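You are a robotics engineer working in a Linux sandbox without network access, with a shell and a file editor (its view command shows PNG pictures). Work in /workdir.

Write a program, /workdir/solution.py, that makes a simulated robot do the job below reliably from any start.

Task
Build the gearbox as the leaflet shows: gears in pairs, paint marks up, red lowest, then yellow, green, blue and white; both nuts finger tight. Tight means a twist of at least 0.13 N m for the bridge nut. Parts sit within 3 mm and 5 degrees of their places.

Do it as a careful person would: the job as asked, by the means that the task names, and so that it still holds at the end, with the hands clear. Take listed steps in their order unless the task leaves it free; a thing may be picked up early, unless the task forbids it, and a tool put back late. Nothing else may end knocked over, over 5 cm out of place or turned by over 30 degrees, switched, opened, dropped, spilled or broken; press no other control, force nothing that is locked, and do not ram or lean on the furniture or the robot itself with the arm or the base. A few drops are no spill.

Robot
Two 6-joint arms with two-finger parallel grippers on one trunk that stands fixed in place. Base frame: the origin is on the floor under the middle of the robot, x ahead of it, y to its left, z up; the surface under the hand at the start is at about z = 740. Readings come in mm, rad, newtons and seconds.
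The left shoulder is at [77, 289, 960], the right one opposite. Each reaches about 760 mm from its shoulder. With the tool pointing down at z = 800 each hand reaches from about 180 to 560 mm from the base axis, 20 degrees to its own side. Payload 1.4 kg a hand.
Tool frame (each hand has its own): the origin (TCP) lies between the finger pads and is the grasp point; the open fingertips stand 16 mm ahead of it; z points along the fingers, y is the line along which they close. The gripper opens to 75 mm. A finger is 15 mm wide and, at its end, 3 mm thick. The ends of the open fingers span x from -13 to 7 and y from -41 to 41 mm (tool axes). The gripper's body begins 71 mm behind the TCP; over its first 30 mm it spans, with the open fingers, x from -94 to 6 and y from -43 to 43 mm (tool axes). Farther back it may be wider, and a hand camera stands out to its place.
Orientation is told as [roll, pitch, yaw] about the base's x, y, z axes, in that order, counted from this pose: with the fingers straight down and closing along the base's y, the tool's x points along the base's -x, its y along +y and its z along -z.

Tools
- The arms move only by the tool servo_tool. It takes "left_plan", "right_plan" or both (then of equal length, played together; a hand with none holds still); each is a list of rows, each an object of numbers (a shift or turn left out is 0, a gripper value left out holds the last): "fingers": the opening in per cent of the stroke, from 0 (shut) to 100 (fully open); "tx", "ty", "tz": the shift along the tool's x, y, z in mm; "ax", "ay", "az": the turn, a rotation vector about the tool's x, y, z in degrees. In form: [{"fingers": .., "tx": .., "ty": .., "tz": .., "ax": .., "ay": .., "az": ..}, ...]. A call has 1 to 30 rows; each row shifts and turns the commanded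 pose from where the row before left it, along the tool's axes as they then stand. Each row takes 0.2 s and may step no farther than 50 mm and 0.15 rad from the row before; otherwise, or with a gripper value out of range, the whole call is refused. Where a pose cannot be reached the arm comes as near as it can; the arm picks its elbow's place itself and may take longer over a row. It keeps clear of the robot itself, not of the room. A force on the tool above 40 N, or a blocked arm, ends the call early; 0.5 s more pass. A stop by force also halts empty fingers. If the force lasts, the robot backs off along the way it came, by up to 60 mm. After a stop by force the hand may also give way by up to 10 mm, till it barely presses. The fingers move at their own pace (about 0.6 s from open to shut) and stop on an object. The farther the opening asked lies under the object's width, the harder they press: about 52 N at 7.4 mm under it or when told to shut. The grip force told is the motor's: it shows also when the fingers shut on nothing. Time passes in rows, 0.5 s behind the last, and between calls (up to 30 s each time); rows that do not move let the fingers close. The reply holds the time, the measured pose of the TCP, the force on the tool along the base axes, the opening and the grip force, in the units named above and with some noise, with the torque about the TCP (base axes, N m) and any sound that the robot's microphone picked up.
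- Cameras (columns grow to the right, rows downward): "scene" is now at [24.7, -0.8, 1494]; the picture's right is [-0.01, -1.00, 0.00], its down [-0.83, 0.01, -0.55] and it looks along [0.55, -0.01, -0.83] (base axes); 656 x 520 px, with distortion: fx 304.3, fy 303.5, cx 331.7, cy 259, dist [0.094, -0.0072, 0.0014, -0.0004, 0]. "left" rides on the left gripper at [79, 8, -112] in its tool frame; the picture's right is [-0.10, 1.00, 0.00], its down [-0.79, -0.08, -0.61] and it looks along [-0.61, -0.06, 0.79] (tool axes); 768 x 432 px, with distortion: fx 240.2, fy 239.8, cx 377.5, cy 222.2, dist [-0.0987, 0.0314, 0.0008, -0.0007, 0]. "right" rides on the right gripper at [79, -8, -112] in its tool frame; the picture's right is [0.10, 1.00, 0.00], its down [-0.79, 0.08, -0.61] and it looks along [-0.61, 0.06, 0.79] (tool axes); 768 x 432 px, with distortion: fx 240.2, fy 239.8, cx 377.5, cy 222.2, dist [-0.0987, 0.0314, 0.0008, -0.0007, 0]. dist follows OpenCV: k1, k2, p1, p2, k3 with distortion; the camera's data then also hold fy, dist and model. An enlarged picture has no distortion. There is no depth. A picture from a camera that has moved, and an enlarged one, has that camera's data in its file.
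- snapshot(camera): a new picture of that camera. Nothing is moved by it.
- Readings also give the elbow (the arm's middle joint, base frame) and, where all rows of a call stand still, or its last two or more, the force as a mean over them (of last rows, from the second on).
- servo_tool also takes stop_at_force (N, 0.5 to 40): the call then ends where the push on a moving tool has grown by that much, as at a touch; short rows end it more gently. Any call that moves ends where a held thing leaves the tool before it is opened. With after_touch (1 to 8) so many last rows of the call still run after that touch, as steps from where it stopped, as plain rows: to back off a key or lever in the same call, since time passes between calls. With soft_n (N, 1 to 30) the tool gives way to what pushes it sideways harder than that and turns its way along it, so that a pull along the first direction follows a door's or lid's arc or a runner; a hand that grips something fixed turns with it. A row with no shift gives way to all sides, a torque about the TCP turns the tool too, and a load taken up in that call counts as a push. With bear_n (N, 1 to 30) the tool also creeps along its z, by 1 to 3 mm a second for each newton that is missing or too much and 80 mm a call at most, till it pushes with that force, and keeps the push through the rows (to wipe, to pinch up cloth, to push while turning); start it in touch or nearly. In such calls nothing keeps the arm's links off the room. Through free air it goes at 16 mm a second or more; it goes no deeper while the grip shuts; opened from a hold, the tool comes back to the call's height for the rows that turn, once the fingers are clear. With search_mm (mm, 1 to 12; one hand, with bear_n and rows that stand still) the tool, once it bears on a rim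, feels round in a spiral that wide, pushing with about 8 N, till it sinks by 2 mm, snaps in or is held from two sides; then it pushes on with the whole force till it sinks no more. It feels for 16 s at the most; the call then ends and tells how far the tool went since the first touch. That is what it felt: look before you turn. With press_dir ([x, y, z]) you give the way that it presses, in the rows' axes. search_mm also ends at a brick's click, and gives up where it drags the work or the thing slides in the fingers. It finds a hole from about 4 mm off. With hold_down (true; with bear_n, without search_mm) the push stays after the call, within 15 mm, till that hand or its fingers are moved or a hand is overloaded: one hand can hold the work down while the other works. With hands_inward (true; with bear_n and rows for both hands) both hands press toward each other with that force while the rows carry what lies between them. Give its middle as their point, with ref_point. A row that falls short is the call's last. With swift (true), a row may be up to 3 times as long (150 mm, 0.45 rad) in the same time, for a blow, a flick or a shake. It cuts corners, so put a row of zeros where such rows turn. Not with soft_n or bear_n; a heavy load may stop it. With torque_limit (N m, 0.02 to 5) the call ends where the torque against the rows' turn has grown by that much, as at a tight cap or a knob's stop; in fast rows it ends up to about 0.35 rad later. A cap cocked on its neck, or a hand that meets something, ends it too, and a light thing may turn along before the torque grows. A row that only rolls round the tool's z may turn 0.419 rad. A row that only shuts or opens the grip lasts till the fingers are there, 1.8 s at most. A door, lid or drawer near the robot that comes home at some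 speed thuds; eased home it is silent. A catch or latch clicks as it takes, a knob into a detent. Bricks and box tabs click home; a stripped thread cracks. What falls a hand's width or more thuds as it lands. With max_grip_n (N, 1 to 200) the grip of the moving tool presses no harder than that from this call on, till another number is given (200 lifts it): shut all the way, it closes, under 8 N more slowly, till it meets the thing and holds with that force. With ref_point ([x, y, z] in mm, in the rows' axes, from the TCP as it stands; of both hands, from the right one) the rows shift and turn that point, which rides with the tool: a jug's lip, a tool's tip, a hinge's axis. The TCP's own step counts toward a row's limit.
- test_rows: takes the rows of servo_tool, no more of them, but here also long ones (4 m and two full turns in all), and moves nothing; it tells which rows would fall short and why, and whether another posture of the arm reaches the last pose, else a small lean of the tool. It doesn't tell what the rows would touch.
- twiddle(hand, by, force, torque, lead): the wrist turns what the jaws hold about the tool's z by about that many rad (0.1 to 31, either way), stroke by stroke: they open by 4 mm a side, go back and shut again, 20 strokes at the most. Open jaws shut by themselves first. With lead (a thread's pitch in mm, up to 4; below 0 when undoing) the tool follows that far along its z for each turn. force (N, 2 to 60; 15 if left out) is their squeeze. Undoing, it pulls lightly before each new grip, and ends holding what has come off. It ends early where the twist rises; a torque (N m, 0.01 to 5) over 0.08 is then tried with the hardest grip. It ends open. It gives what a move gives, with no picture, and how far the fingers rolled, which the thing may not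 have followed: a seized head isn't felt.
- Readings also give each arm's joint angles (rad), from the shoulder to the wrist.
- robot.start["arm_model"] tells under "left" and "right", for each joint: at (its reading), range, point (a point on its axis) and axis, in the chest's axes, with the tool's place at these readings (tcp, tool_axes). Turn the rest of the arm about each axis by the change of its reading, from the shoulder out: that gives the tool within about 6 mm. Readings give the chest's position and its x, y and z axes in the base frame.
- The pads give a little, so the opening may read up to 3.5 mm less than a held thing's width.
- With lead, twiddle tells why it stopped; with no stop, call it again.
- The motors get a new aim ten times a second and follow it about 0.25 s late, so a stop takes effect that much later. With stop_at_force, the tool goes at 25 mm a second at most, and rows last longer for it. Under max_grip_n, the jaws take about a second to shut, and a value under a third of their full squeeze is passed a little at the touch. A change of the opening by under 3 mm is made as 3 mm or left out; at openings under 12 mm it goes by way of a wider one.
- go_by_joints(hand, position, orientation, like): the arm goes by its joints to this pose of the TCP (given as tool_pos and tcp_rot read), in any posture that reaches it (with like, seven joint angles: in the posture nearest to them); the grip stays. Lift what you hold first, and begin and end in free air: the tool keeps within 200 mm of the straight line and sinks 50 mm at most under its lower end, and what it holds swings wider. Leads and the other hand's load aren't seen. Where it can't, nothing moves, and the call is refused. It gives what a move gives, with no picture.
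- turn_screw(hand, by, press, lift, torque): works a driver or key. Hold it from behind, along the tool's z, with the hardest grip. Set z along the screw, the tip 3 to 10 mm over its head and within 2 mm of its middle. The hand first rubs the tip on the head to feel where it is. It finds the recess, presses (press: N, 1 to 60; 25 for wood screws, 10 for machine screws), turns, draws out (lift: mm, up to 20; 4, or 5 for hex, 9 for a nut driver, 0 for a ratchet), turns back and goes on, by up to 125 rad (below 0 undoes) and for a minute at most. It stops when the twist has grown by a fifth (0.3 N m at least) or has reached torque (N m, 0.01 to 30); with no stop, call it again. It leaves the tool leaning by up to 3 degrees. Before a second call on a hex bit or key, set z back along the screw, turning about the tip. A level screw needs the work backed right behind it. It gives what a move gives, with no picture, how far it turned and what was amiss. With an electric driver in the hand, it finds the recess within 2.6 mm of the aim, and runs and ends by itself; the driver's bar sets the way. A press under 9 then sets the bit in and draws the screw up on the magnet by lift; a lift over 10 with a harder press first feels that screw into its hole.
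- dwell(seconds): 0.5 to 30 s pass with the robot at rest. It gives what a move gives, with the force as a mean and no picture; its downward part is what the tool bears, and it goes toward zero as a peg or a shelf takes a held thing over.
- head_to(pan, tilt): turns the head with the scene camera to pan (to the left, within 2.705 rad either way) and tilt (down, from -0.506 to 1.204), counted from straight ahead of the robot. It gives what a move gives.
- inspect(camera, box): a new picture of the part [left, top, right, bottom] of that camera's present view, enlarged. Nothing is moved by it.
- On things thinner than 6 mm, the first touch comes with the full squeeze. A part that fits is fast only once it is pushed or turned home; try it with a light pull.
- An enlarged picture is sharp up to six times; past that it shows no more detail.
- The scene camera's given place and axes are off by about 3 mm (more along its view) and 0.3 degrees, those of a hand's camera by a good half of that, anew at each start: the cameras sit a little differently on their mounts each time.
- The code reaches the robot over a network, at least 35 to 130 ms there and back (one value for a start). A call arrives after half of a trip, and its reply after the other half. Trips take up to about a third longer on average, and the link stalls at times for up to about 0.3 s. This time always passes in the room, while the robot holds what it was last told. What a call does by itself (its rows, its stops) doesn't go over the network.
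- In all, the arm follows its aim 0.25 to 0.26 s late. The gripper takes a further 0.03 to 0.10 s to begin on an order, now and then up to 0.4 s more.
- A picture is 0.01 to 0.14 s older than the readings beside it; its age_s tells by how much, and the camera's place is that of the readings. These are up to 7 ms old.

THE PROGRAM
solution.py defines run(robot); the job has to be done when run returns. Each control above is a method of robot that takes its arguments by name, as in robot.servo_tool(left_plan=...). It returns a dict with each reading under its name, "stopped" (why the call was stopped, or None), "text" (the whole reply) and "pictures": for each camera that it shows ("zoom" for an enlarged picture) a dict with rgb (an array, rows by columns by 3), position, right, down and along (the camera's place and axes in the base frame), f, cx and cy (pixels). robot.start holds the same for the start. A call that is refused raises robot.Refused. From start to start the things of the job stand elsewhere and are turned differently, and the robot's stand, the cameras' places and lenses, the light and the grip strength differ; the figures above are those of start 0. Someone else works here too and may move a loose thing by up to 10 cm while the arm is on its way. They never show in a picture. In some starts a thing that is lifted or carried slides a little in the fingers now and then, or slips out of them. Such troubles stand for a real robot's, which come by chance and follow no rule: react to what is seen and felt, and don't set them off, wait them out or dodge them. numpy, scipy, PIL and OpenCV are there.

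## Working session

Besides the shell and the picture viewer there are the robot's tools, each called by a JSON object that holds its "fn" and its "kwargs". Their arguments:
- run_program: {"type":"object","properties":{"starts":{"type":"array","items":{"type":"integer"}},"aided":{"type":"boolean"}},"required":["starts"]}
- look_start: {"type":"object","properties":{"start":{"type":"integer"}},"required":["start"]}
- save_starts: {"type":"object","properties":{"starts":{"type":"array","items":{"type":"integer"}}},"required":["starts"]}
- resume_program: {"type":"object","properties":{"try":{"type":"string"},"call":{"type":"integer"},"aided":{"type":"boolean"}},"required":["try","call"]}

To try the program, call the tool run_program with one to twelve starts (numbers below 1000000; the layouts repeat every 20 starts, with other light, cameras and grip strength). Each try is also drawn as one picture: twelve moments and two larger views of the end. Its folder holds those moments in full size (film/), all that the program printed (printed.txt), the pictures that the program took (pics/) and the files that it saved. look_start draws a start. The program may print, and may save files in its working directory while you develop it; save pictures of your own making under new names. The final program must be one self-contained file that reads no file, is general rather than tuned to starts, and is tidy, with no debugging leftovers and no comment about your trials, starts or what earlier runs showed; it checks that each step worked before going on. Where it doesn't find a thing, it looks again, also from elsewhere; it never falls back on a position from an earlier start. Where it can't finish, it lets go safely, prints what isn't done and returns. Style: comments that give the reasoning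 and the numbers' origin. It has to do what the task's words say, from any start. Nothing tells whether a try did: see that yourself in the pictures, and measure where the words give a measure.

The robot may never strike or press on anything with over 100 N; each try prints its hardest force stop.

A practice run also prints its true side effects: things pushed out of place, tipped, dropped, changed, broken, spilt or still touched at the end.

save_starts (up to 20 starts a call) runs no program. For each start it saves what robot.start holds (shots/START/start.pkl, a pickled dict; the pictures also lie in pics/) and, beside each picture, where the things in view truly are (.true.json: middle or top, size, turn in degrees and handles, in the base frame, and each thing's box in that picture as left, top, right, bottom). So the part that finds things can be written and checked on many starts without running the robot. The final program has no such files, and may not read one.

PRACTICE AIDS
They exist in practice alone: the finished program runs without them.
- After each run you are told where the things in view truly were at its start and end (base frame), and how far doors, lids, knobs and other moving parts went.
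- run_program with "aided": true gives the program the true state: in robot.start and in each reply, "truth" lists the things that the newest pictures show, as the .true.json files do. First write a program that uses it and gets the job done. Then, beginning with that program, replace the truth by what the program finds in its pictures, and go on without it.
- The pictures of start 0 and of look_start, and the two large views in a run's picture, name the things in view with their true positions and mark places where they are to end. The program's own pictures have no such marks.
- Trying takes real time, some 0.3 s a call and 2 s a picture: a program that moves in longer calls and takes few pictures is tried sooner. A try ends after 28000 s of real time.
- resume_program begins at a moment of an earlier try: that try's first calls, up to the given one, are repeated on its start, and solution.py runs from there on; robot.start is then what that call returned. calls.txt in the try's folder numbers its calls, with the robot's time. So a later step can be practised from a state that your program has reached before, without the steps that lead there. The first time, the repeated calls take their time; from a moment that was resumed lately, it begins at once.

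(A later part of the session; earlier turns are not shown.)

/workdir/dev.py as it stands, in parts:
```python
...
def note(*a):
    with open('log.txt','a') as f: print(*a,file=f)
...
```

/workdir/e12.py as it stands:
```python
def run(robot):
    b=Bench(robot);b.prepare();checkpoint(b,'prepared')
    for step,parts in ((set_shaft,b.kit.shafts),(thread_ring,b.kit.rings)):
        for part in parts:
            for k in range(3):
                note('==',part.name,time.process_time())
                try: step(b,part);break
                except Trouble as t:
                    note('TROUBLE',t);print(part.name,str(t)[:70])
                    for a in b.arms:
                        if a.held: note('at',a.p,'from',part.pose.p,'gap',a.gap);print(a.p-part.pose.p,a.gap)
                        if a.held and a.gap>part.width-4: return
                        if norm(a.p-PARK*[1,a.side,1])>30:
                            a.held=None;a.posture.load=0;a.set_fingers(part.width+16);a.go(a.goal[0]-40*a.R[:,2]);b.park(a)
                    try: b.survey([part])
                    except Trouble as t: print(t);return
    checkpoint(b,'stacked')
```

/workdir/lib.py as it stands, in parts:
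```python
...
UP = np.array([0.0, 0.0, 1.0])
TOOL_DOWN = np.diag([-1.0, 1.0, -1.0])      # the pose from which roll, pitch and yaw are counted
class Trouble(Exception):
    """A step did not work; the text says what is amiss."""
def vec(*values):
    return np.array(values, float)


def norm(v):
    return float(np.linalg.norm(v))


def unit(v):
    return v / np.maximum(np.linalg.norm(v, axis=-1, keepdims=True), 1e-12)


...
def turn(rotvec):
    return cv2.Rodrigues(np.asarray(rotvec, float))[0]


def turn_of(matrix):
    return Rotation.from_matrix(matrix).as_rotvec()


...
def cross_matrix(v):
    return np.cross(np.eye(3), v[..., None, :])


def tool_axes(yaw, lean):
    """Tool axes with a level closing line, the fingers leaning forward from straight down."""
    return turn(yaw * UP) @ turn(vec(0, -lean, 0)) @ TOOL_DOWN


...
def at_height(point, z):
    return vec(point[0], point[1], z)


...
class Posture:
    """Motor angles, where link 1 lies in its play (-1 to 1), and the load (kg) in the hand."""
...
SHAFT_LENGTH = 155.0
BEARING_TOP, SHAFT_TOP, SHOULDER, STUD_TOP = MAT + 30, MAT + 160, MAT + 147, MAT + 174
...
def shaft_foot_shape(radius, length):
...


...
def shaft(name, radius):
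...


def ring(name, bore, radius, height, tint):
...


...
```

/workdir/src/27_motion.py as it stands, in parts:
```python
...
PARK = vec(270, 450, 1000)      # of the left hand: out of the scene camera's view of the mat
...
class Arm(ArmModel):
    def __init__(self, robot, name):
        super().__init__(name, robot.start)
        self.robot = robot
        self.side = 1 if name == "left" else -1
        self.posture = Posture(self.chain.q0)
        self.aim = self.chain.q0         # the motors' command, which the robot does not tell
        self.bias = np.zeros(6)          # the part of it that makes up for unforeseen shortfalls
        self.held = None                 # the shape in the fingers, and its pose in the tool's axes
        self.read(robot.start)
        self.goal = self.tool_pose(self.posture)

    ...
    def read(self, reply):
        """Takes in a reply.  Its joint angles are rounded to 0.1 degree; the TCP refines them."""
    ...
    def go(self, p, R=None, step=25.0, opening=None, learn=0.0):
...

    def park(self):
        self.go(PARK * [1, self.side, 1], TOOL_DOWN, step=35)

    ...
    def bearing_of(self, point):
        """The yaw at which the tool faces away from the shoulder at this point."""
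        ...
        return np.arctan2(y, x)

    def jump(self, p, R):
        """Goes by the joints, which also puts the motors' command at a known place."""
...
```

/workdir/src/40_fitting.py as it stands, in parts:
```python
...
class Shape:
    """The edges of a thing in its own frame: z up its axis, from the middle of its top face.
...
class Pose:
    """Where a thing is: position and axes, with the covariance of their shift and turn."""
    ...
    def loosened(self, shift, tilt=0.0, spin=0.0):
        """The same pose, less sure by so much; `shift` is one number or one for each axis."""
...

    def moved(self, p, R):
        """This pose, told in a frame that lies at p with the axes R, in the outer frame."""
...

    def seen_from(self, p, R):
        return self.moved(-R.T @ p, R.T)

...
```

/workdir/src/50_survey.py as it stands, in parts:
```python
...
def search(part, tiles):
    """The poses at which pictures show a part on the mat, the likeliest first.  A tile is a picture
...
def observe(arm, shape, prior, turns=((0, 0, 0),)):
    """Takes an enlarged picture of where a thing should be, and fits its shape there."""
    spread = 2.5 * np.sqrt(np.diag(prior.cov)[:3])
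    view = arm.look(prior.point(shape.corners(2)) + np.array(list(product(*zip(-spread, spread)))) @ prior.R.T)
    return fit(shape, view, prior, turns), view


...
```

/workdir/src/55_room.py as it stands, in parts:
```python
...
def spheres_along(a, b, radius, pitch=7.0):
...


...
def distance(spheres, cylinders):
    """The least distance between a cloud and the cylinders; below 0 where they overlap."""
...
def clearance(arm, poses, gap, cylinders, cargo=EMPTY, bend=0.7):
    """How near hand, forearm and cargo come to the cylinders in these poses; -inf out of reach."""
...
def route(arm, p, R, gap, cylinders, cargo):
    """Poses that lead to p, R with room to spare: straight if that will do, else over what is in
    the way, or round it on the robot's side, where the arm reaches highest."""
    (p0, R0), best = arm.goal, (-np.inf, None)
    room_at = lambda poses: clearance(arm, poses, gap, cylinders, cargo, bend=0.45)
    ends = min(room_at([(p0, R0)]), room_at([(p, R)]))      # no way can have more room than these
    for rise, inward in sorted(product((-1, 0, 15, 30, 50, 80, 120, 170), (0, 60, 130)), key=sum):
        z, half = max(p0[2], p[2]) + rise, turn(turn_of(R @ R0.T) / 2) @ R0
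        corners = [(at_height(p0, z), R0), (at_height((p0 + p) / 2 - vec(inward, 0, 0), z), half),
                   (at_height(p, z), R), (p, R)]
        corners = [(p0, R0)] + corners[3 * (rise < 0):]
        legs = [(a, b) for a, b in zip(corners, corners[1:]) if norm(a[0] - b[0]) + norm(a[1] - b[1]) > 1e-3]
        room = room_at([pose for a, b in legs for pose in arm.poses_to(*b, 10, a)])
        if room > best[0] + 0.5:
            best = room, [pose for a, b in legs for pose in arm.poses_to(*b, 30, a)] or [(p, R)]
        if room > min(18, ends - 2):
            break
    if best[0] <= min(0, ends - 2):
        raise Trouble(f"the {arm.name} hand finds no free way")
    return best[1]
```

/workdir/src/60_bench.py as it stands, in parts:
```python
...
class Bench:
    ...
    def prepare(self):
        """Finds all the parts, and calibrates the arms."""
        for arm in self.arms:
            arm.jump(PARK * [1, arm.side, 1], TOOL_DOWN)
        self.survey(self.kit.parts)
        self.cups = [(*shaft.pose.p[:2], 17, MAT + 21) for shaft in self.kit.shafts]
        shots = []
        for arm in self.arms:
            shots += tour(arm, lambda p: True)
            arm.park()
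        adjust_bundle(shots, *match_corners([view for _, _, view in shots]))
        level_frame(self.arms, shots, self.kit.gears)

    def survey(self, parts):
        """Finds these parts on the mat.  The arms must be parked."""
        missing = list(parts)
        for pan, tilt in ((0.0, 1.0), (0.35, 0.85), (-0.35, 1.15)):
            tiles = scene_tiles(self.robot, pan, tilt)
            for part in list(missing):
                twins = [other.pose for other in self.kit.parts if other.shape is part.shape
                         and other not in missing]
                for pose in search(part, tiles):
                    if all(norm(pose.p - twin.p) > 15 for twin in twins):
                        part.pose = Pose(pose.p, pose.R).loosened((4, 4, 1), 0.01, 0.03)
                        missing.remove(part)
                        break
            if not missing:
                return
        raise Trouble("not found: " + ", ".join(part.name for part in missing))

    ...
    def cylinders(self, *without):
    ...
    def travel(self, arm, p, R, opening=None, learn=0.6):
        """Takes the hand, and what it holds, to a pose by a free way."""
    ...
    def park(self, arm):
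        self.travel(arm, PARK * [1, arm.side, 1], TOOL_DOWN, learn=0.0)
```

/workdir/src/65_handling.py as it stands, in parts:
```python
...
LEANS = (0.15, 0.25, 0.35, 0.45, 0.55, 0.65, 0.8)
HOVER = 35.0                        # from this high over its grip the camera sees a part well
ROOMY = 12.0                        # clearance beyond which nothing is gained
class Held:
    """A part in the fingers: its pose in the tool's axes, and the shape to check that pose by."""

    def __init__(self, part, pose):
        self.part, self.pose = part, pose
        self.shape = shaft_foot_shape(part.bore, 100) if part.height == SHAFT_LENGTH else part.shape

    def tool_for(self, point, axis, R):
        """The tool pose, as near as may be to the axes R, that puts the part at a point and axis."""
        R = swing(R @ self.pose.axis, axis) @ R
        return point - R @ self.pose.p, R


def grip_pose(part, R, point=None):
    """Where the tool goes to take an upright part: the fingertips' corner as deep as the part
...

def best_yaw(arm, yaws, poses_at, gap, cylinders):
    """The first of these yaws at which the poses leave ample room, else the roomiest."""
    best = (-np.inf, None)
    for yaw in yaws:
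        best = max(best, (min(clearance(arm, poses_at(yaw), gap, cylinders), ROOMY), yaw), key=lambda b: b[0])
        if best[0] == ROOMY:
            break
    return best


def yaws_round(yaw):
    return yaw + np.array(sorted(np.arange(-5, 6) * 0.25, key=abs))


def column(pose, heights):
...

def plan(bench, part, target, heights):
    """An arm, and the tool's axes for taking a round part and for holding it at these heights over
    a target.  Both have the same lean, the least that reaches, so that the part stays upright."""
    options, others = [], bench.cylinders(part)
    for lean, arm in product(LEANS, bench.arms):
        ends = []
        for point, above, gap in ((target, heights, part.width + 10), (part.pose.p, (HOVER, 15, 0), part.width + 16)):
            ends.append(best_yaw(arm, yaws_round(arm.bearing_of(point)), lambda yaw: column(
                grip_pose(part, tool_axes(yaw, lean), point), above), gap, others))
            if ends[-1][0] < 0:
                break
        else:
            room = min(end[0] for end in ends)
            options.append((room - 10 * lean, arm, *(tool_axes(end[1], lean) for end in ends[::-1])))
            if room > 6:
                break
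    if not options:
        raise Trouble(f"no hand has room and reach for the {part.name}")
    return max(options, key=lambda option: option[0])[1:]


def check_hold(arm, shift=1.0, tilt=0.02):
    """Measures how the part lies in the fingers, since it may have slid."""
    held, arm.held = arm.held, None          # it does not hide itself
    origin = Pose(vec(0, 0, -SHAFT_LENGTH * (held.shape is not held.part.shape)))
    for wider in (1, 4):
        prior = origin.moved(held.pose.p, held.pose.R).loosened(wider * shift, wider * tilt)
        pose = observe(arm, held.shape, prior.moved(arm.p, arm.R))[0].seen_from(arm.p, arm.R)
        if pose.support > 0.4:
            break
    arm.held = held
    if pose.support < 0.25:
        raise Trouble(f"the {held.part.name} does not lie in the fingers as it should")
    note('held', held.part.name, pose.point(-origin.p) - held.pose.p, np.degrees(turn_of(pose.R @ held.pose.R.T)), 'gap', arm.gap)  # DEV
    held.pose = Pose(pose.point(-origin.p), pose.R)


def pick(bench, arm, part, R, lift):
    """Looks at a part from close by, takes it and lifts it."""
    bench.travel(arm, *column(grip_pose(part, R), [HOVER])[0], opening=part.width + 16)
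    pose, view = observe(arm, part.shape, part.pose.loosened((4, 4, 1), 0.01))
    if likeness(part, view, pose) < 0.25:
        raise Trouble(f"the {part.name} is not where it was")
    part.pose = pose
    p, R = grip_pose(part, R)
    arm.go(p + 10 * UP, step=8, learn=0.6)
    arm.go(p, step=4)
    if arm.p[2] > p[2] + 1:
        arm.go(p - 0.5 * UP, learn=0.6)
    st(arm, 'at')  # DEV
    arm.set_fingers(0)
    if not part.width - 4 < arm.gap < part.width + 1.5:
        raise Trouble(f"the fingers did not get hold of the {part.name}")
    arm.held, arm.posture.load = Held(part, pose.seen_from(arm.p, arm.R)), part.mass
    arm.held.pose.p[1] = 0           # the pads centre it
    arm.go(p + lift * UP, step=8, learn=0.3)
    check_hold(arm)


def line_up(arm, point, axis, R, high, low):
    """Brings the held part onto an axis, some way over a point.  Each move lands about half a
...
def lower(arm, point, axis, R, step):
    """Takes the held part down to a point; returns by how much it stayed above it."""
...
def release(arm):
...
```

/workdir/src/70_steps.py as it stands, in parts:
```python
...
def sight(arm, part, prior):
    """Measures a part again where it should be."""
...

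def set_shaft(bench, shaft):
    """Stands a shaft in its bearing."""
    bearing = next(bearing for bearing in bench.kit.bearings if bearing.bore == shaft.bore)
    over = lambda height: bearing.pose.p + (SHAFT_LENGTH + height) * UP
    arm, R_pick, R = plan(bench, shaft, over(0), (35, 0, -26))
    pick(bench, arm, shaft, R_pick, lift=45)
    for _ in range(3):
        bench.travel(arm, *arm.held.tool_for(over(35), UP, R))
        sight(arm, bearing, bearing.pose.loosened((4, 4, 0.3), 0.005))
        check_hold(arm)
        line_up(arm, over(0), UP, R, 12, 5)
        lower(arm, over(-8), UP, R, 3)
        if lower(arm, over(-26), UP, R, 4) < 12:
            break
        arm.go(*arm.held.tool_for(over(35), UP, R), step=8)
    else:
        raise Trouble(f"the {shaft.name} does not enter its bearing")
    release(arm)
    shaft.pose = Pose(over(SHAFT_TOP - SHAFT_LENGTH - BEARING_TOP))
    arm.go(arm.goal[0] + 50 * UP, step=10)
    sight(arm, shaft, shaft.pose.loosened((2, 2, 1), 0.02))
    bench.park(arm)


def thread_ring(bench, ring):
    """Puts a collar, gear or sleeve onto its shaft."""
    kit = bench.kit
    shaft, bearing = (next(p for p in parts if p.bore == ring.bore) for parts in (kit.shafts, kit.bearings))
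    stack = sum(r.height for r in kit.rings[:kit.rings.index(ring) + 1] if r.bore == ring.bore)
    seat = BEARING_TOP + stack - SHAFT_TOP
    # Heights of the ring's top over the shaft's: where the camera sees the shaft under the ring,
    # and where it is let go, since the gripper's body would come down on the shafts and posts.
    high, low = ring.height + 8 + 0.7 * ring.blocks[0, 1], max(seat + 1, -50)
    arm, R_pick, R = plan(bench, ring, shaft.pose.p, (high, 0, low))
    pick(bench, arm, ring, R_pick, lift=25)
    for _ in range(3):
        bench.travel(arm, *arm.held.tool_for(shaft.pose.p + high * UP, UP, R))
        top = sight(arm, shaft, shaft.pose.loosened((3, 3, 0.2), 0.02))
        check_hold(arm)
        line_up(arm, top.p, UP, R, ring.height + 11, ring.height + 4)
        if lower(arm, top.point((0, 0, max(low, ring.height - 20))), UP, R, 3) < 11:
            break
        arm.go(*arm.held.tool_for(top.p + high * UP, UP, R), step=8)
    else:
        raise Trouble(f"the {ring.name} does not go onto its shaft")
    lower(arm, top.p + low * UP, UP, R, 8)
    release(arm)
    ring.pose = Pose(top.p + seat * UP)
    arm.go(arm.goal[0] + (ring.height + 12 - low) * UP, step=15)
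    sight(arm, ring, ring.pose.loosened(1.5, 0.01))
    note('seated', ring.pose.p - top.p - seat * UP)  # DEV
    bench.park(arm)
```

View /workdir/pics/m.png

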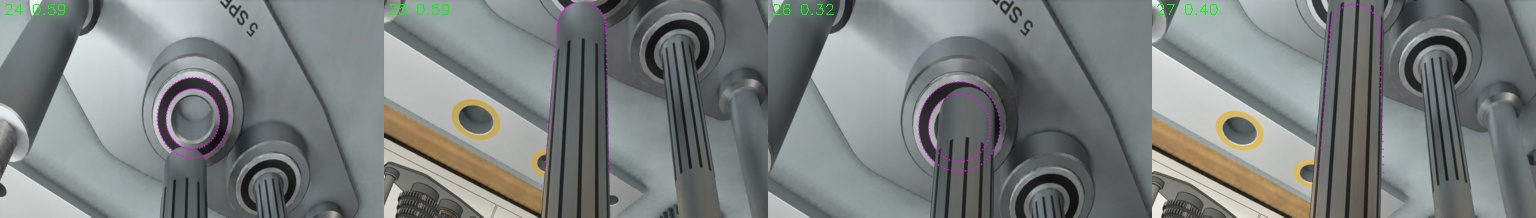

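```bash
cd /workdir; python - <<'E'
def sub(f,a,b):
    s=open('src/'+f).read();assert a in s,(f,a);open('src/'+f,'w').write(s.replace(a,b))
def between(f,a,b,new):
    s=open('src/'+f).read();i=s.index(a);j=s.index(b,i) if b else len(s);open('src/'+f,'w').write(s[:i]+new+s[j:])
sub('40_fitting.py','''    def seen_from(self, p, R):''','''    def at(self, local):
        """The pose of another point of the same thing."""
        pose, lever = copy(self), np.eye(6)
        pose.p = self.point(local)
        lever[:3, 3:] = -cross_matrix(pose.p - self.p)
        pose.cov = lever @ self.cov @ lever.T
        return pose

    def seen_from(self, p, R):''')
sub('50_survey.py','shape.corners(2)','shape.corners(4)')
sub('27_motion.py','self.go(PARK * [1, self.side, 1], TOOL_DOWN, step=35)','self.go(*self.parking, step=35)')
sub('27_motion.py','''        self.posture = Posture(self.chain.q0)
''','''        self.parking = PARK * [1, self.side, 1], tool_axes(0, 0.3)
        self.posture = Posture(self.chain.q0)
''')
sub('60_bench.py','arm.jump(PARK * [1, arm.side, 1], TOOL_DOWN)','arm.jump(*arm.parking)')
sub('60_bench.py','self.travel(arm, PARK * [1, arm.side, 1], TOOL_DOWN, learn=0.0)','self.travel(arm, *arm.parking, learn=0.0)')
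sub('60_bench.py','''                twins = [other.pose for other in self.kit.parts if other.shape is part.shape
                         and other not in missing]
                for pose in search(part, tiles):
                    if all(norm(pose.p - twin.p) > 15 for twin in twins):''','''                taken = self.cups + [other.pose.p for other in self.kit.parts
                                     if other.shape is part.shape and other not in missing]
                for pose in search(part, tiles):
                    if part in self.kit.shafts or all(norm(pose.p[:2] - spot[:2]) > 18 for spot in taken):''')
between('55_room.py','    for rise, inward in sorted(','        legs =','''    for rise, inward, share in sorted(product((-1, 0, 15, 30, 50, 80, 120, 170), (0, 60, 130), (0.5, 0, 1)),
                                      key=lambda option: sum(option[:2])):
        z, midway = max(p0[2], p[2]) + rise, turn(share * turn_of(R @ R0.T)) @ R0
        corners = [(at_height(p0, z), R0), (at_height((p0 + p) / 2 - vec(inward, 0, 0), z), midway),
                   (at_height(p, z), R), (p, R)]
        corners = [(p0, R0)] + (corners if rise >= 0 else corners[3:])
''')
sub('55_room.py','bend=0.45','bend=0.55')
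sub('55_room.py','product((-1, 0, 15, 30, 50, 80, 120, 170), (0, 60, 130), (0.5, 0, 1)),','[(-1, 0, 0), *product((0, 15, 30, 50, 80, 120, 170), (0, 60, 130), (0.5, 0, 1))],')
sub('65_handling.py','''    """A part in the fingers: its pose in the tool's axes, and the shape to check that pose by."""
''','''    """A part in the fingers, and its pose in the tool's axes."""
''')
sub('65_handling.py','''        self.shape = shaft_foot_shape(part.bore, 100) if part.height == SHAFT_LENGTH else part.shape
''','')
between('65_handling.py','def check_hold','def pick(','''def check_hold(arm):
    """Measures how the part lies in the fingers: it may have slid, or swung about the closing line."""
    held, arm.held = arm.held, None          # it does not hide itself
    tries = []
    for slide, swings in ((1.0, (0,)), (4.0, (0, -0.15, 0.15, -0.3, 0.3))):
        prior = Pose(held.pose.p, held.pose.R, (slide, 1.0, slide), 0.012, 0.012)
        prior.cov[4, 4] += (0.03 * slide) ** 2
        pose = observe(arm, held.part.shape, prior.moved(arm.p, arm.R), np.outer(swings, arm.R[:, 1]))[0]
        tries.append(pose)
        if pose.support > 0.45:
            break
    pose = max(tries, key=lambda pose: pose.support)
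    if held.part.height == SHAFT_LENGTH:     # the far end is what counts
        foot = pose.loosened(0.2, 0.015).at(-SHAFT_LENGTH * UP)
        pose = observe(arm, shaft_foot_shape(held.part.bore, 60), foot)[0].at(SHAFT_LENGTH * UP)
    arm.held = held
    if pose.support < 0.25:
        raise Trouble(f"the {held.part.name} does not lie in the fingers as it should")
    pose = pose.seen_from(arm.p, arm.R)
    note('held', held.part.name, pose.p - held.pose.p, np.degrees(turn_of(pose.R @ held.pose.R.T)), 'gap', arm.gap)  # DEV
    held.pose = pose


''')
between('65_handling.py','def best_yaw','def yaws_round','''def best_yaw(arm, yaws, poses_at, gap, cylinders, sight=None):
    """The first of these yaws at which the poses leave ample room, else the roomiest.  From the
    first pose, no post may stand between the camera and the point in `sight`."""
    best = (-np.inf, None)
    for yaw in yaws:
        poses = poses_at(yaw)
        room = min(clearance(arm, poses, gap, cylinders), ROOMY)
        if sight is not None:
            eye = poses[0][0] + poses[0][1] @ arm.mount[0]
            tall = cylinders[(cylinders[:, 3] > SHOULDER) & (np.linalg.norm(cylinders[:, :2] - sight[:2], axis=1) > 20)]
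            room -= 8 * (distance(spheres_along(eye, sight, 15), tall) < 0)
        best = max(best, (room, yaw), key=lambda b: b[0])
        if room == ROOMY:
            break
    return best


''')
between('65_handling.py','def plan(','def check_hold','''def plan(bench, part, target, heights):
    """An arm, and the tool's axes for taking a round part and for holding it at these heights over
    a target.  Both have the same lean, the least that reaches, so that the part stays upright."""
    options, others = [], bench.cylinders(part)
    for lean, arm in product(LEANS, bench.arms):
        ends = []
        for point, above, gap in ((target, heights, part.width + 10), (part.pose.p, (HOVER, 15, 0), part.width + 16)):
            ends.append(best_yaw(arm, yaws_round(arm.bearing_of(point)), lambda yaw: column(
                grip_pose(part, tool_axes(yaw, lean), point), above), gap, others, at_height(point, BEARING_TOP)))
            if ends[-1][0] < 0:
                break
        else:
            room = min(end[0] for end in ends)
            options.append((room - 10 * lean, arm, *(tool_axes(end[1], lean) for end in ends[::-1])))
            if room > 6:
                break
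    if not options:
        raise Trouble(f"no hand has room and reach for the {part.name}")
    best = max(options, key=lambda option: option[0])  # DEV
    note('plan', best[1].name, '%.1f' % best[0], 'lean %.2f' % np.arccos(-best[2][2, 2]), 'yaws', np.array([np.arctan2(-R[0, 1], R[1, 1]) for R in best[2:]]))  # DEV
    return max(options, key=lambda option: option[0])[1:]


''')
between('70_steps.py','def set_shaft','def thread_ring','''def nudges(R):
    """Offsets for repeated tries: a camera errs most along its line of sight."""
    return np.outer((0, 0, 2, -2, 3.5), unit(R[:, 0] * [1, 1, 0]))


def set_shaft(bench, shaft):
    """Stands a shaft in its bearing."""
    bearing = next(bearing for bearing in bench.kit.bearings if bearing.bore == shaft.bore)
    over = lambda height: bearing.pose.p + (SHAFT_LENGTH + height) * UP
    arm, R_pick, R = plan(bench, shaft, over(0), (35, 0, -26))
    pick(bench, arm, shaft, R_pick, lift=45)
    for nudge in nudges(R):
        bench.travel(arm, *arm.held.tool_for(over(38), UP, R))
        sight(arm, bearing, bearing.pose.loosened((4, 4, 0.3), 0.005))
        check_hold(arm)
        line_up(arm, over(0) + nudge, UP, R, 12, 5)
        if lower(arm, over(-13) + nudge, UP, R, 3) < 8:
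            break
        arm.go(*arm.held.tool_for(over(38), UP, R), step=8)
        check_hold(arm)
    else:
        raise Trouble(f"the {shaft.name} does not enter its bearing")
    lower(arm, over(-25), UP, R, 4)
    release(arm)
    shaft.pose = Pose(over(SHAFT_TOP - SHAFT_LENGTH - BEARING_TOP))
    arm.go(arm.goal[0] + 50 * UP, step=10)
    sight(arm, shaft, shaft.pose.loosened((2, 2, 1), 0.02))
    bench.park(arm)


''')
sub('70_steps.py','''    for _ in range(3):
        bench.travel(arm, *arm.held.tool_for(shaft''','''    for nudge in nudges(R):
        bench.travel(arm, *arm.held.tool_for(shaft''')
sub('70_steps.py','line_up(arm, top.p, UP,','line_up(arm, top.p + nudge, UP,')
sub('70_steps.py','top.point((0, 0, max(low, ring.height - 20)))','top.p + nudge + max(low, ring.height - 18) * UP')
sub('70_steps.py','''    sight(arm, ring, ring.pose.loosened(1.5, 0.01))
''','''    on_shaft = Shape(ring.shape.rims, [*ring.shape.tubes, (-1, ring.bore + 1, 0, -seat)], silhouettes=False)
    ring.pose = observe(arm, on_shaft, ring.pose.loosened(1.5, 0.01))[0]
''')
E
sed -i 's/PARK\*\[1,a.side,1\]/a.parking[0]/' e12.py; python build.py e12.py
```

```text
(no output)
```

{"fn": "run_program", "kwargs": {"starts": [4,6]}}

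```text
start 4: the program ran to its end; ended at 413 s after 306 calls; force stops 0; side effects: dark gear yellow is still touched; picture: runs/020_start4/film.png
truly, at the start (base frame, mm): thin gear shaft middle [590.0, 225.0, 829.0], turned -90.0 degrees; small thrust collar middle [360.0, 65.0, 756.0], turned -90.0 degrees; red marked bright gear middle [495.0, 240.0, 761.0], turned -90.0 degrees; yellow marked bright gear middle [375.0, 150.0, 761.0], turned -90.0 degrees; green marked bright gear middle [585.0, 150.0, 761.0], turned -90.0 degrees; blue marked bright gear middle [485.0, 160.0, 761.0], turned -90.0 degrees; white marked bright gear middle [390.0, 250.0, 761.0], turned -90.0 degrees; small shaft sleeve middle [355.0, 0.0, 758.0], turned -90.0 degrees; thick gear shaft middle [590.0, -295.0, 829.0], turned -90.0 degrees; large thrust collar middle [360.0, -125.0, 756.0], turned -90.0 degrees; red marked dark gear middle [375.0, -225.0, 761.0], turned -90.0 degrees; yellow marked dark gear middle [510.0, -355.0, 761.0], turned -90.0 degrees; green marked dark gear middle [490.0, -235.0, 761.0], turned -90.0 degrees; blue marked dark gear middle [395.0, -345.0, 761.0], turned -90.0 degrees; white marked dark gear middle [587.0, -210.0, 761.0], turned -90.0 degrees; large shaft sleeve middle [355.0, -60.0, 758.0], turned -90.0 degrees
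truly, at the end (base frame, mm): thin gear shaft middle [475.0, 8.0, 834.0], turned -118.0 degrees; small thrust collar middle [475.0, 8.0, 786.0], turned -149.0 degrees; red marked bright gear middle [475.0, 8.0, 799.0], turned -89.0 degrees; yellow marked bright gear middle [475.0, 8.0, 818.0], turned -56.0 degrees; green marked bright gear middle [585.0, 150.0, 761.0], turned -90.0 degrees; blue marked bright gear middle [485.0, 160.0, 761.0], turned -90.0 degrees; white marked bright gear middle [390.0, 250.0, 761.0], turned -90.0 degrees; small shaft sleeve middle [355.0, 0.0, 758.0], turned -90.0 degrees; thick gear shaft middle [475.0, -54.0, 834.0], turned -57.0 degrees; large thrust collar middle [475.0, -54.0, 786.0], turned -146.0 degrees; red marked dark gear middle [475.0, -54.0, 799.0], turned -15.0 degrees; yellow marked dark gear middle [483.0, -52.0, 963.0], turned -78.0 degrees; green marked dark gear middle [490.0, -235.0, 761.0], turned -90.0 degrees; blue marked dark gear middle [395.0, -345.0, 761.0], turned -90.0 degrees; white marked dark gear middle [587.0, -210.0, 761.0], turned -90.0 degrees; large shaft sleeve middle [355.0, -60.0, 758.0], turned -90.0 degrees
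yellow bright gear the yellow bright gear is not where it was
yellow dark gear the yellow dark gear does not go onto its shaft
[-22.32 305.32 212.17] 34.2

start 6: the program ran to its end; ended at 629 s after 442 calls; force stops 0; side effects: none; picture: runs/020_start6/film.png
truly, at the start (base frame, mm): thin gear shaft middle [590.0, 225.0, 829.0], turned -90.0 degrees; small thrust collar middle [360.0, 65.0, 756.0], turned -90.0 degrees; red marked bright gear middle [495.0, 240.0, 761.0], turned -90.0 degrees; yellow marked bright gear middle [375.0, 150.0, 761.0], turned -90.0 degrees; green marked bright gear middle [585.0, 150.0, 761.0], turned -90.0 degrees; blue marked bright gear middle [485.0, 160.0, 761.0], turned -90.0 degrees; white marked bright gear middle [390.0, 250.0, 761.0], turned -90.0 degrees; small shaft sleeve middle [355.0, 0.0, 758.0], turned -90.0 degrees; thick gear shaft middle [590.0, -295.0, 829.0], turned -90.0 degrees; large thrust collar middle [360.0, -125.0, 756.0], turned -90.0 degrees; red marked dark gear middle [375.0, -225.0, 761.0], turned -90.0 degrees; yellow marked dark gear middle [510.0, -355.0, 761.0], turned -90.0 degrees; green marked dark gear middle [490.0, -235.0, 761.0], turned -90.0 degrees; blue marked dark gear middle [395.0, -345.0, 761.0], turned -90.0 degrees; white marked dark gear middle [587.0, -210.0, 761.0], turned -90.0 degrees; large shaft sleeve middle [355.0, -60.0, 758.0], turned -90.0 degrees
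truly, at the end (base frame, mm): thin gear shaft middle [475.0, 8.0, 834.0], turned -117.0 degrees; small thrust collar middle [475.0, 8.0, 786.0], turned -115.0 degrees; red marked bright gear middle [475.0, 8.0, 799.0], turned -133.0 degrees; yellow marked bright gear middle [475.0, 8.0, 818.0], turned -129.0 degrees; green marked bright gear middle [475.0, 8.0, 837.0], turned -139.0 degrees; blue marked bright gear middle [475.0, 8.0, 856.0], turned -79.0 degrees; white marked bright gear middle [475.0, 8.0, 875.0], turned -131.0 degrees; small shaft sleeve middle [475.0, 8.0, 891.0], turned -79.0 degrees; thick gear shaft middle [474.0, -53.0, 835.0], turned -59.0 degrees; large thrust collar middle [475.0, -54.0, 786.0], turned -90.0 degrees; red marked dark gear middle [475.0, -54.0, 799.0], turned -44.0 degrees; yellow marked dark gear middle [475.0, -53.0, 818.0], turned -24.0 degrees; green marked dark gear middle [474.0, -53.0, 837.0], turned -40.0 degrees; blue marked dark gear middle [474.0, -53.0, 856.0], turned -23.0 degrees; white marked dark gear middle [473.0, -52.0, 875.0], turned -41.0 degrees; large shaft sleeve middle [473.0, -52.0, 891.0], turned -170.0 degrees
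```

```bash
cd /workdir; grep -E "^(==|plan|held|TROUBLE|line_up|seated)" runs/020_start4/log.txt | cut -c1-100 | head -48
```

```text
== thin shaft 35.805964304
plan left 7.5 lean 0.45 yaws [-0.14 -0.62]
held thin shaft [-0.31  0.53  0.67] [ 0.1  -0.07 -0.09] gap 16.4
held thin shaft [-0.13  0.02  0.2 ] [-0.01  0.04  0.01] gap 16.4
line_up 0.6 at 8
== thick shaft 38.664800538
plan right 8.5 lean 0.35 yaws [-0.    0.56]
held thick shaft [0.45 0.23 0.38] [ 0.2   1.59 -0.2 ] gap 21.4
held thick shaft [ 0.62 -0.19 -0.37] [-0.08 -0.25  0.06] gap 21.4
line_up 0.3 at 12
== small collar 40.98072176
plan right 5.1 lean 0.35 yaws [ 0.92 -0.09]
held small collar [-0.18 -0.27  0.1 ] [-0.23  0.74  0.07] gap 31.5
held small collar [-0.03  0.06  0.09] [-0.07 -0.01  0.04] gap 31.5
line_up 0.5 at 18
seated [-1.88 -0.26 -0.43]
== large collar 43.174024969
plan right 6.2 lean 0.15 yaws [ 0.31 -0.69]
held large collar [ 0.67 -0.25 -0.13] [ 0.1   0.75 -0.  ] gap 36.5
held large collar [ 0.13  0.01 -0.13] [-0.04  0.16  0.01] gap 36.5
line_up 0.5 at 16
seated [-3.44 -0.68 -0.85]
== red bright gear 44.938749881
plan left 5.7 lean 0.45 yaws [-0.14 -0.11]
held red bright gear [-0.17  0.21  0.21] [-0.01  0.23 -0.11] gap 28.6
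held red bright gear [ 0.01 -0.01  0.02] [-0.03  0.05  0.01] gap 28.6
line_up 0.6 at 29
seated [-0.68 -1.01 -1.22]
== red dark gear 47.074047493
plan right 8.0 lean 0.35 yaws [0.25 1.55]
held red dark gear [ 0.26 -0.2  -0.64] [ 0.02  0.64 -0.03] gap 34.2
held red dark gear [ 0.11 -0.01 -0.15] [ 0.05 -0.07 -0.02] gap 34.2
line_up 0.4 at 25
held red dark gear [ 0.06 -0.01 -0.12] [ 0.01  0.26 -0.  ] gap 34.2
line_up 2.3 at 23
seated [-2.83 -2.1  -1.17]
== yellow bright gear 49.040143421
plan left 4.9 lean 0.45 yaws [-0.44 -0.11]
TROUBLE the yellow bright gear is not where it was
== yellow bright gear 50.920965374
plan left 4.9 lean 0.45 yaws [-0.65 -0.11]
held yellow bright gear [ 0.06  0.16 -0.29] [ 0.27  0.19 -0.13] gap 29.0
held yellow bright gear [ 0.07  0.01 -0.1 ] [ 0.02  0.11 -0.02] gap 29.0
line_up 0.4 at 30
seated [-0.74 -1.12 -0.59]
== yellow dark gear 53.570014155
plan right 5.8 lean 0.25 yaws [-0.14  0.06]
held yellow dark gear [ 0.07 -0.11 -1.35] [ 0.42  0.44 -0.16] gap 34.2
```

```bash
cd /workdir && ls && wc -l src/* && cat build.py && cat dev.py && cat e12.py
```

```text
ba.pkl
ba.py
base.py
build.py
cal18.pkl
dev.py
e1.py
e10.py
e11.py
e12.py
e2.py
e3.py
e4.py
e5.py
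e6.py
e7.py
e8.py
e9.py
fitk.py
kin.py
kin_body.txt
lib.py
meas.pkl
mont.py
off.py
pics
plot.py
reach.py
runs
sfm.py
shots
showlog.py
solution.py
src
start0
t1.py
t10.py
t11.py
t12.py
t13.py
t14.py
t15.py
t16.py
t17.py
t18.py
t19.py
t2.py
t20.py
t21.py
t22.py
t23.py
t24.py
t25.py
t26.py
t27.py
t28.py
t29.py
t3.py
t30.py
t31.py
t4.py
t5.py
t6.py
t7.py
t8.py
t9.py
tracks.pkl
vis.py
  143 src/10_geometry.py
   67 src/20_kinematics.py
   59 src/25_arm.py
  159 src/27_motion.py
  155 src/30_calibration.py
  240 src/40_fitting.py
  116 src/45_parts.py
   99 src/50_survey.py
   96 src/55_room.py
   69 src/60_bench.py
  146 src/65_handling.py
   73 src/70_steps.py
 1422 total
import sys,glob
def lib(upto=99):
    return ''.join(open(f).read() for f in sorted(glob.glob('/workdir/src/*.py')) if int(f.split('/')[-1][:2])<=upto)
if __name__=='__main__':
    open('/workdir/lib.py','w').write(lib())
    if len(sys.argv)>1: open('/workdir/solution.py','w').write(lib()+'\n'+open('/workdir/dev.py').read()+'\n'+open(sys.argv[1]).read())
import pickle, time, os
def save(name,obj): pickle.dump(obj,open(name+'.pkl','wb'))
np.set_printoptions(precision=2,suppress=True,linewidth=170)
def dump_arms(arms):
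    return {a.name:{k:v for k,v in a.__dict__.items() if k not in('robot',)} for a in arms}
def load_arms(robot,d):
    out=[]
    for h in ('left','right'):
        a=Arm.__new__(Arm);a.__dict__.update(d[h]);a.robot=robot;a.read(robot.start) if h+'_tool_pos' in robot.start else None;out.append(a)
    return out
import io
class _P(pickle.Pickler):
    def persistent_id(s,o):
        if type(o).__name__=='Robot' or type(o).__name__=='Spy': return 'robot'
    def reducer_override(s,o):
        if isinstance(o,type) or not (type(o).__name__ in globals() and globals()[type(o).__name__] is type(o)) or type(o).__module__.split('.')[0] in('numpy','scipy'): return NotImplemented
        d=dict(o.__dict__)
        if type(o).__name__=='View': d.pop('image')
        return (dict,(),None,None,iter([('__cls__',type(o).__name__),('d',d)]))
def save(name,obj):
    with open(name+'.pkl','wb') as f: _P(f).dump(obj)
def restore(path,robot=None):
    u=pickle.Unpickler(open(path,'rb'));u.persistent_load=lambda i:robot;memo={}
    def conv(o):
        if id(o) in memo: return memo[id(o)]
        if isinstance(o,dict) and '__cls__' in o:
            c=globals()[o['__cls__']];n=c.__new__(c);memo[id(o)]=n
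            n.__dict__.update({k:conv(v) for k,v in o['d'].items()})
            if o['__cls__']=='View': n.image=n.rgb.astype(np.float32)
            return n
        if isinstance(o,dict): return {k:conv(v) for k,v in o.items()}
        if isinstance(o,(list,tuple)): return type(o)(conv(v) for v in o)
        return o
    o=u.load();return conv(o)
def cube(c,r): return np.array(c)+r*np.array([[i,j,k] for i in(-1,1) for j in(-1,1) for k in(-1,1)])
def overlay(v,items,s=1.0,text=''):
    im=v.rgb[...,::-1].copy()
    for shape,pose in items:
        for u in visible_edges(shape,v,pose.p,pose.R)[1]: cv2.circle(im,tuple(np.int32(np.round(u*16))),16,(255,0,255),-1,cv2.LINE_AA,4)
    if s!=1: im=cv2.resize(im,None,fx=s,fy=s,interpolation=cv2.INTER_AREA)
    cv2.putText(im,text,(3,14),0,0.5,(0,255,0));return im
def rim_misses(shape,v,pose):
    out=[]
    for rim in shape.rims:
        one=Shape([rim],shape.tubes,silhouettes=False);P,u,n,f=visible_edges(one,v,pose.p,pose.R)
        if len(P)<8: out.append(np.nan);continue
        m,c=nearest_edges(v,u,n,f,max(.4*v.scale(pose.p),1.3))
        ctr=pose.point([0,sum(rim[3:]),rim[1]]);k=np.sum((v.project(P+0.01*unit(P-ctr))-u)*n,1)/0.01
        w=c*k*k;out.append(np.sum(c*k*m)/w.sum())
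    return np.array(out)

_N=[0]
def note(*a):
    with open('log.txt','a') as f: print(*a,file=f)
_observe=observe
def observe(arm,shape,prior,turns=((0,0,0),)):
    pose,view=_observe(arm,shape,prior,turns);_N[0]+=1
    os.makedirs('obs',exist_ok=True)
    cv2.imwrite('obs/%03d.jpg'%_N[0],overlay(view,[(shape,pose)],0.5,'%d %.2f'%(_N[0],pose.support)))
    note('  obs',_N[0],'%.2f'%pose.support,pose.p,'d',pose.p-prior.p,np.degrees(turn_of(pose.R)),'t %.0f'%arm.reply['clock'])
    return pose,view
def st(a,t=''): note('  ',t,'err',a.p-a.goal[0],'rot',np.degrees(turn_of(a.R@a.goal[1].T)),'F',a.force,'gap',a.gap)
def checkpoint(bench,name):
    save(name,bench);bench.robot.dwell(seconds=0.5);note('checkpoint',name)
def run(robot):
    b=Bench(robot);b.prepare();checkpoint(b,'prepared')
    for step,parts in ((set_shaft,b.kit.shafts),(thread_ring,b.kit.rings)):
        for part in parts:
            for k in range(3):
                note('==',part.name,time.process_time())
                try: step(b,part);break
                except Trouble as t:
                    note('TROUBLE',t);print(part.name,str(t)[:70])
                    for a in b.arms:
                        if a.held: note('at',a.p,'from',part.pose.p,'gap',a.gap);print(a.p-part.pose.p,a.gap)
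                        if a.held and a.gap>part.width-4: return
                        if norm(a.p-a.parking[0])>30:
                            a.held=None;a.posture.load=0;a.set_fingers(part.width+16);a.go(a.goal[0]-40*a.R[:,2]);b.park(a)
                    try: b.survey([part])
                    except Trouble as t: print(t);return
    checkpoint(b,'stacked')
```

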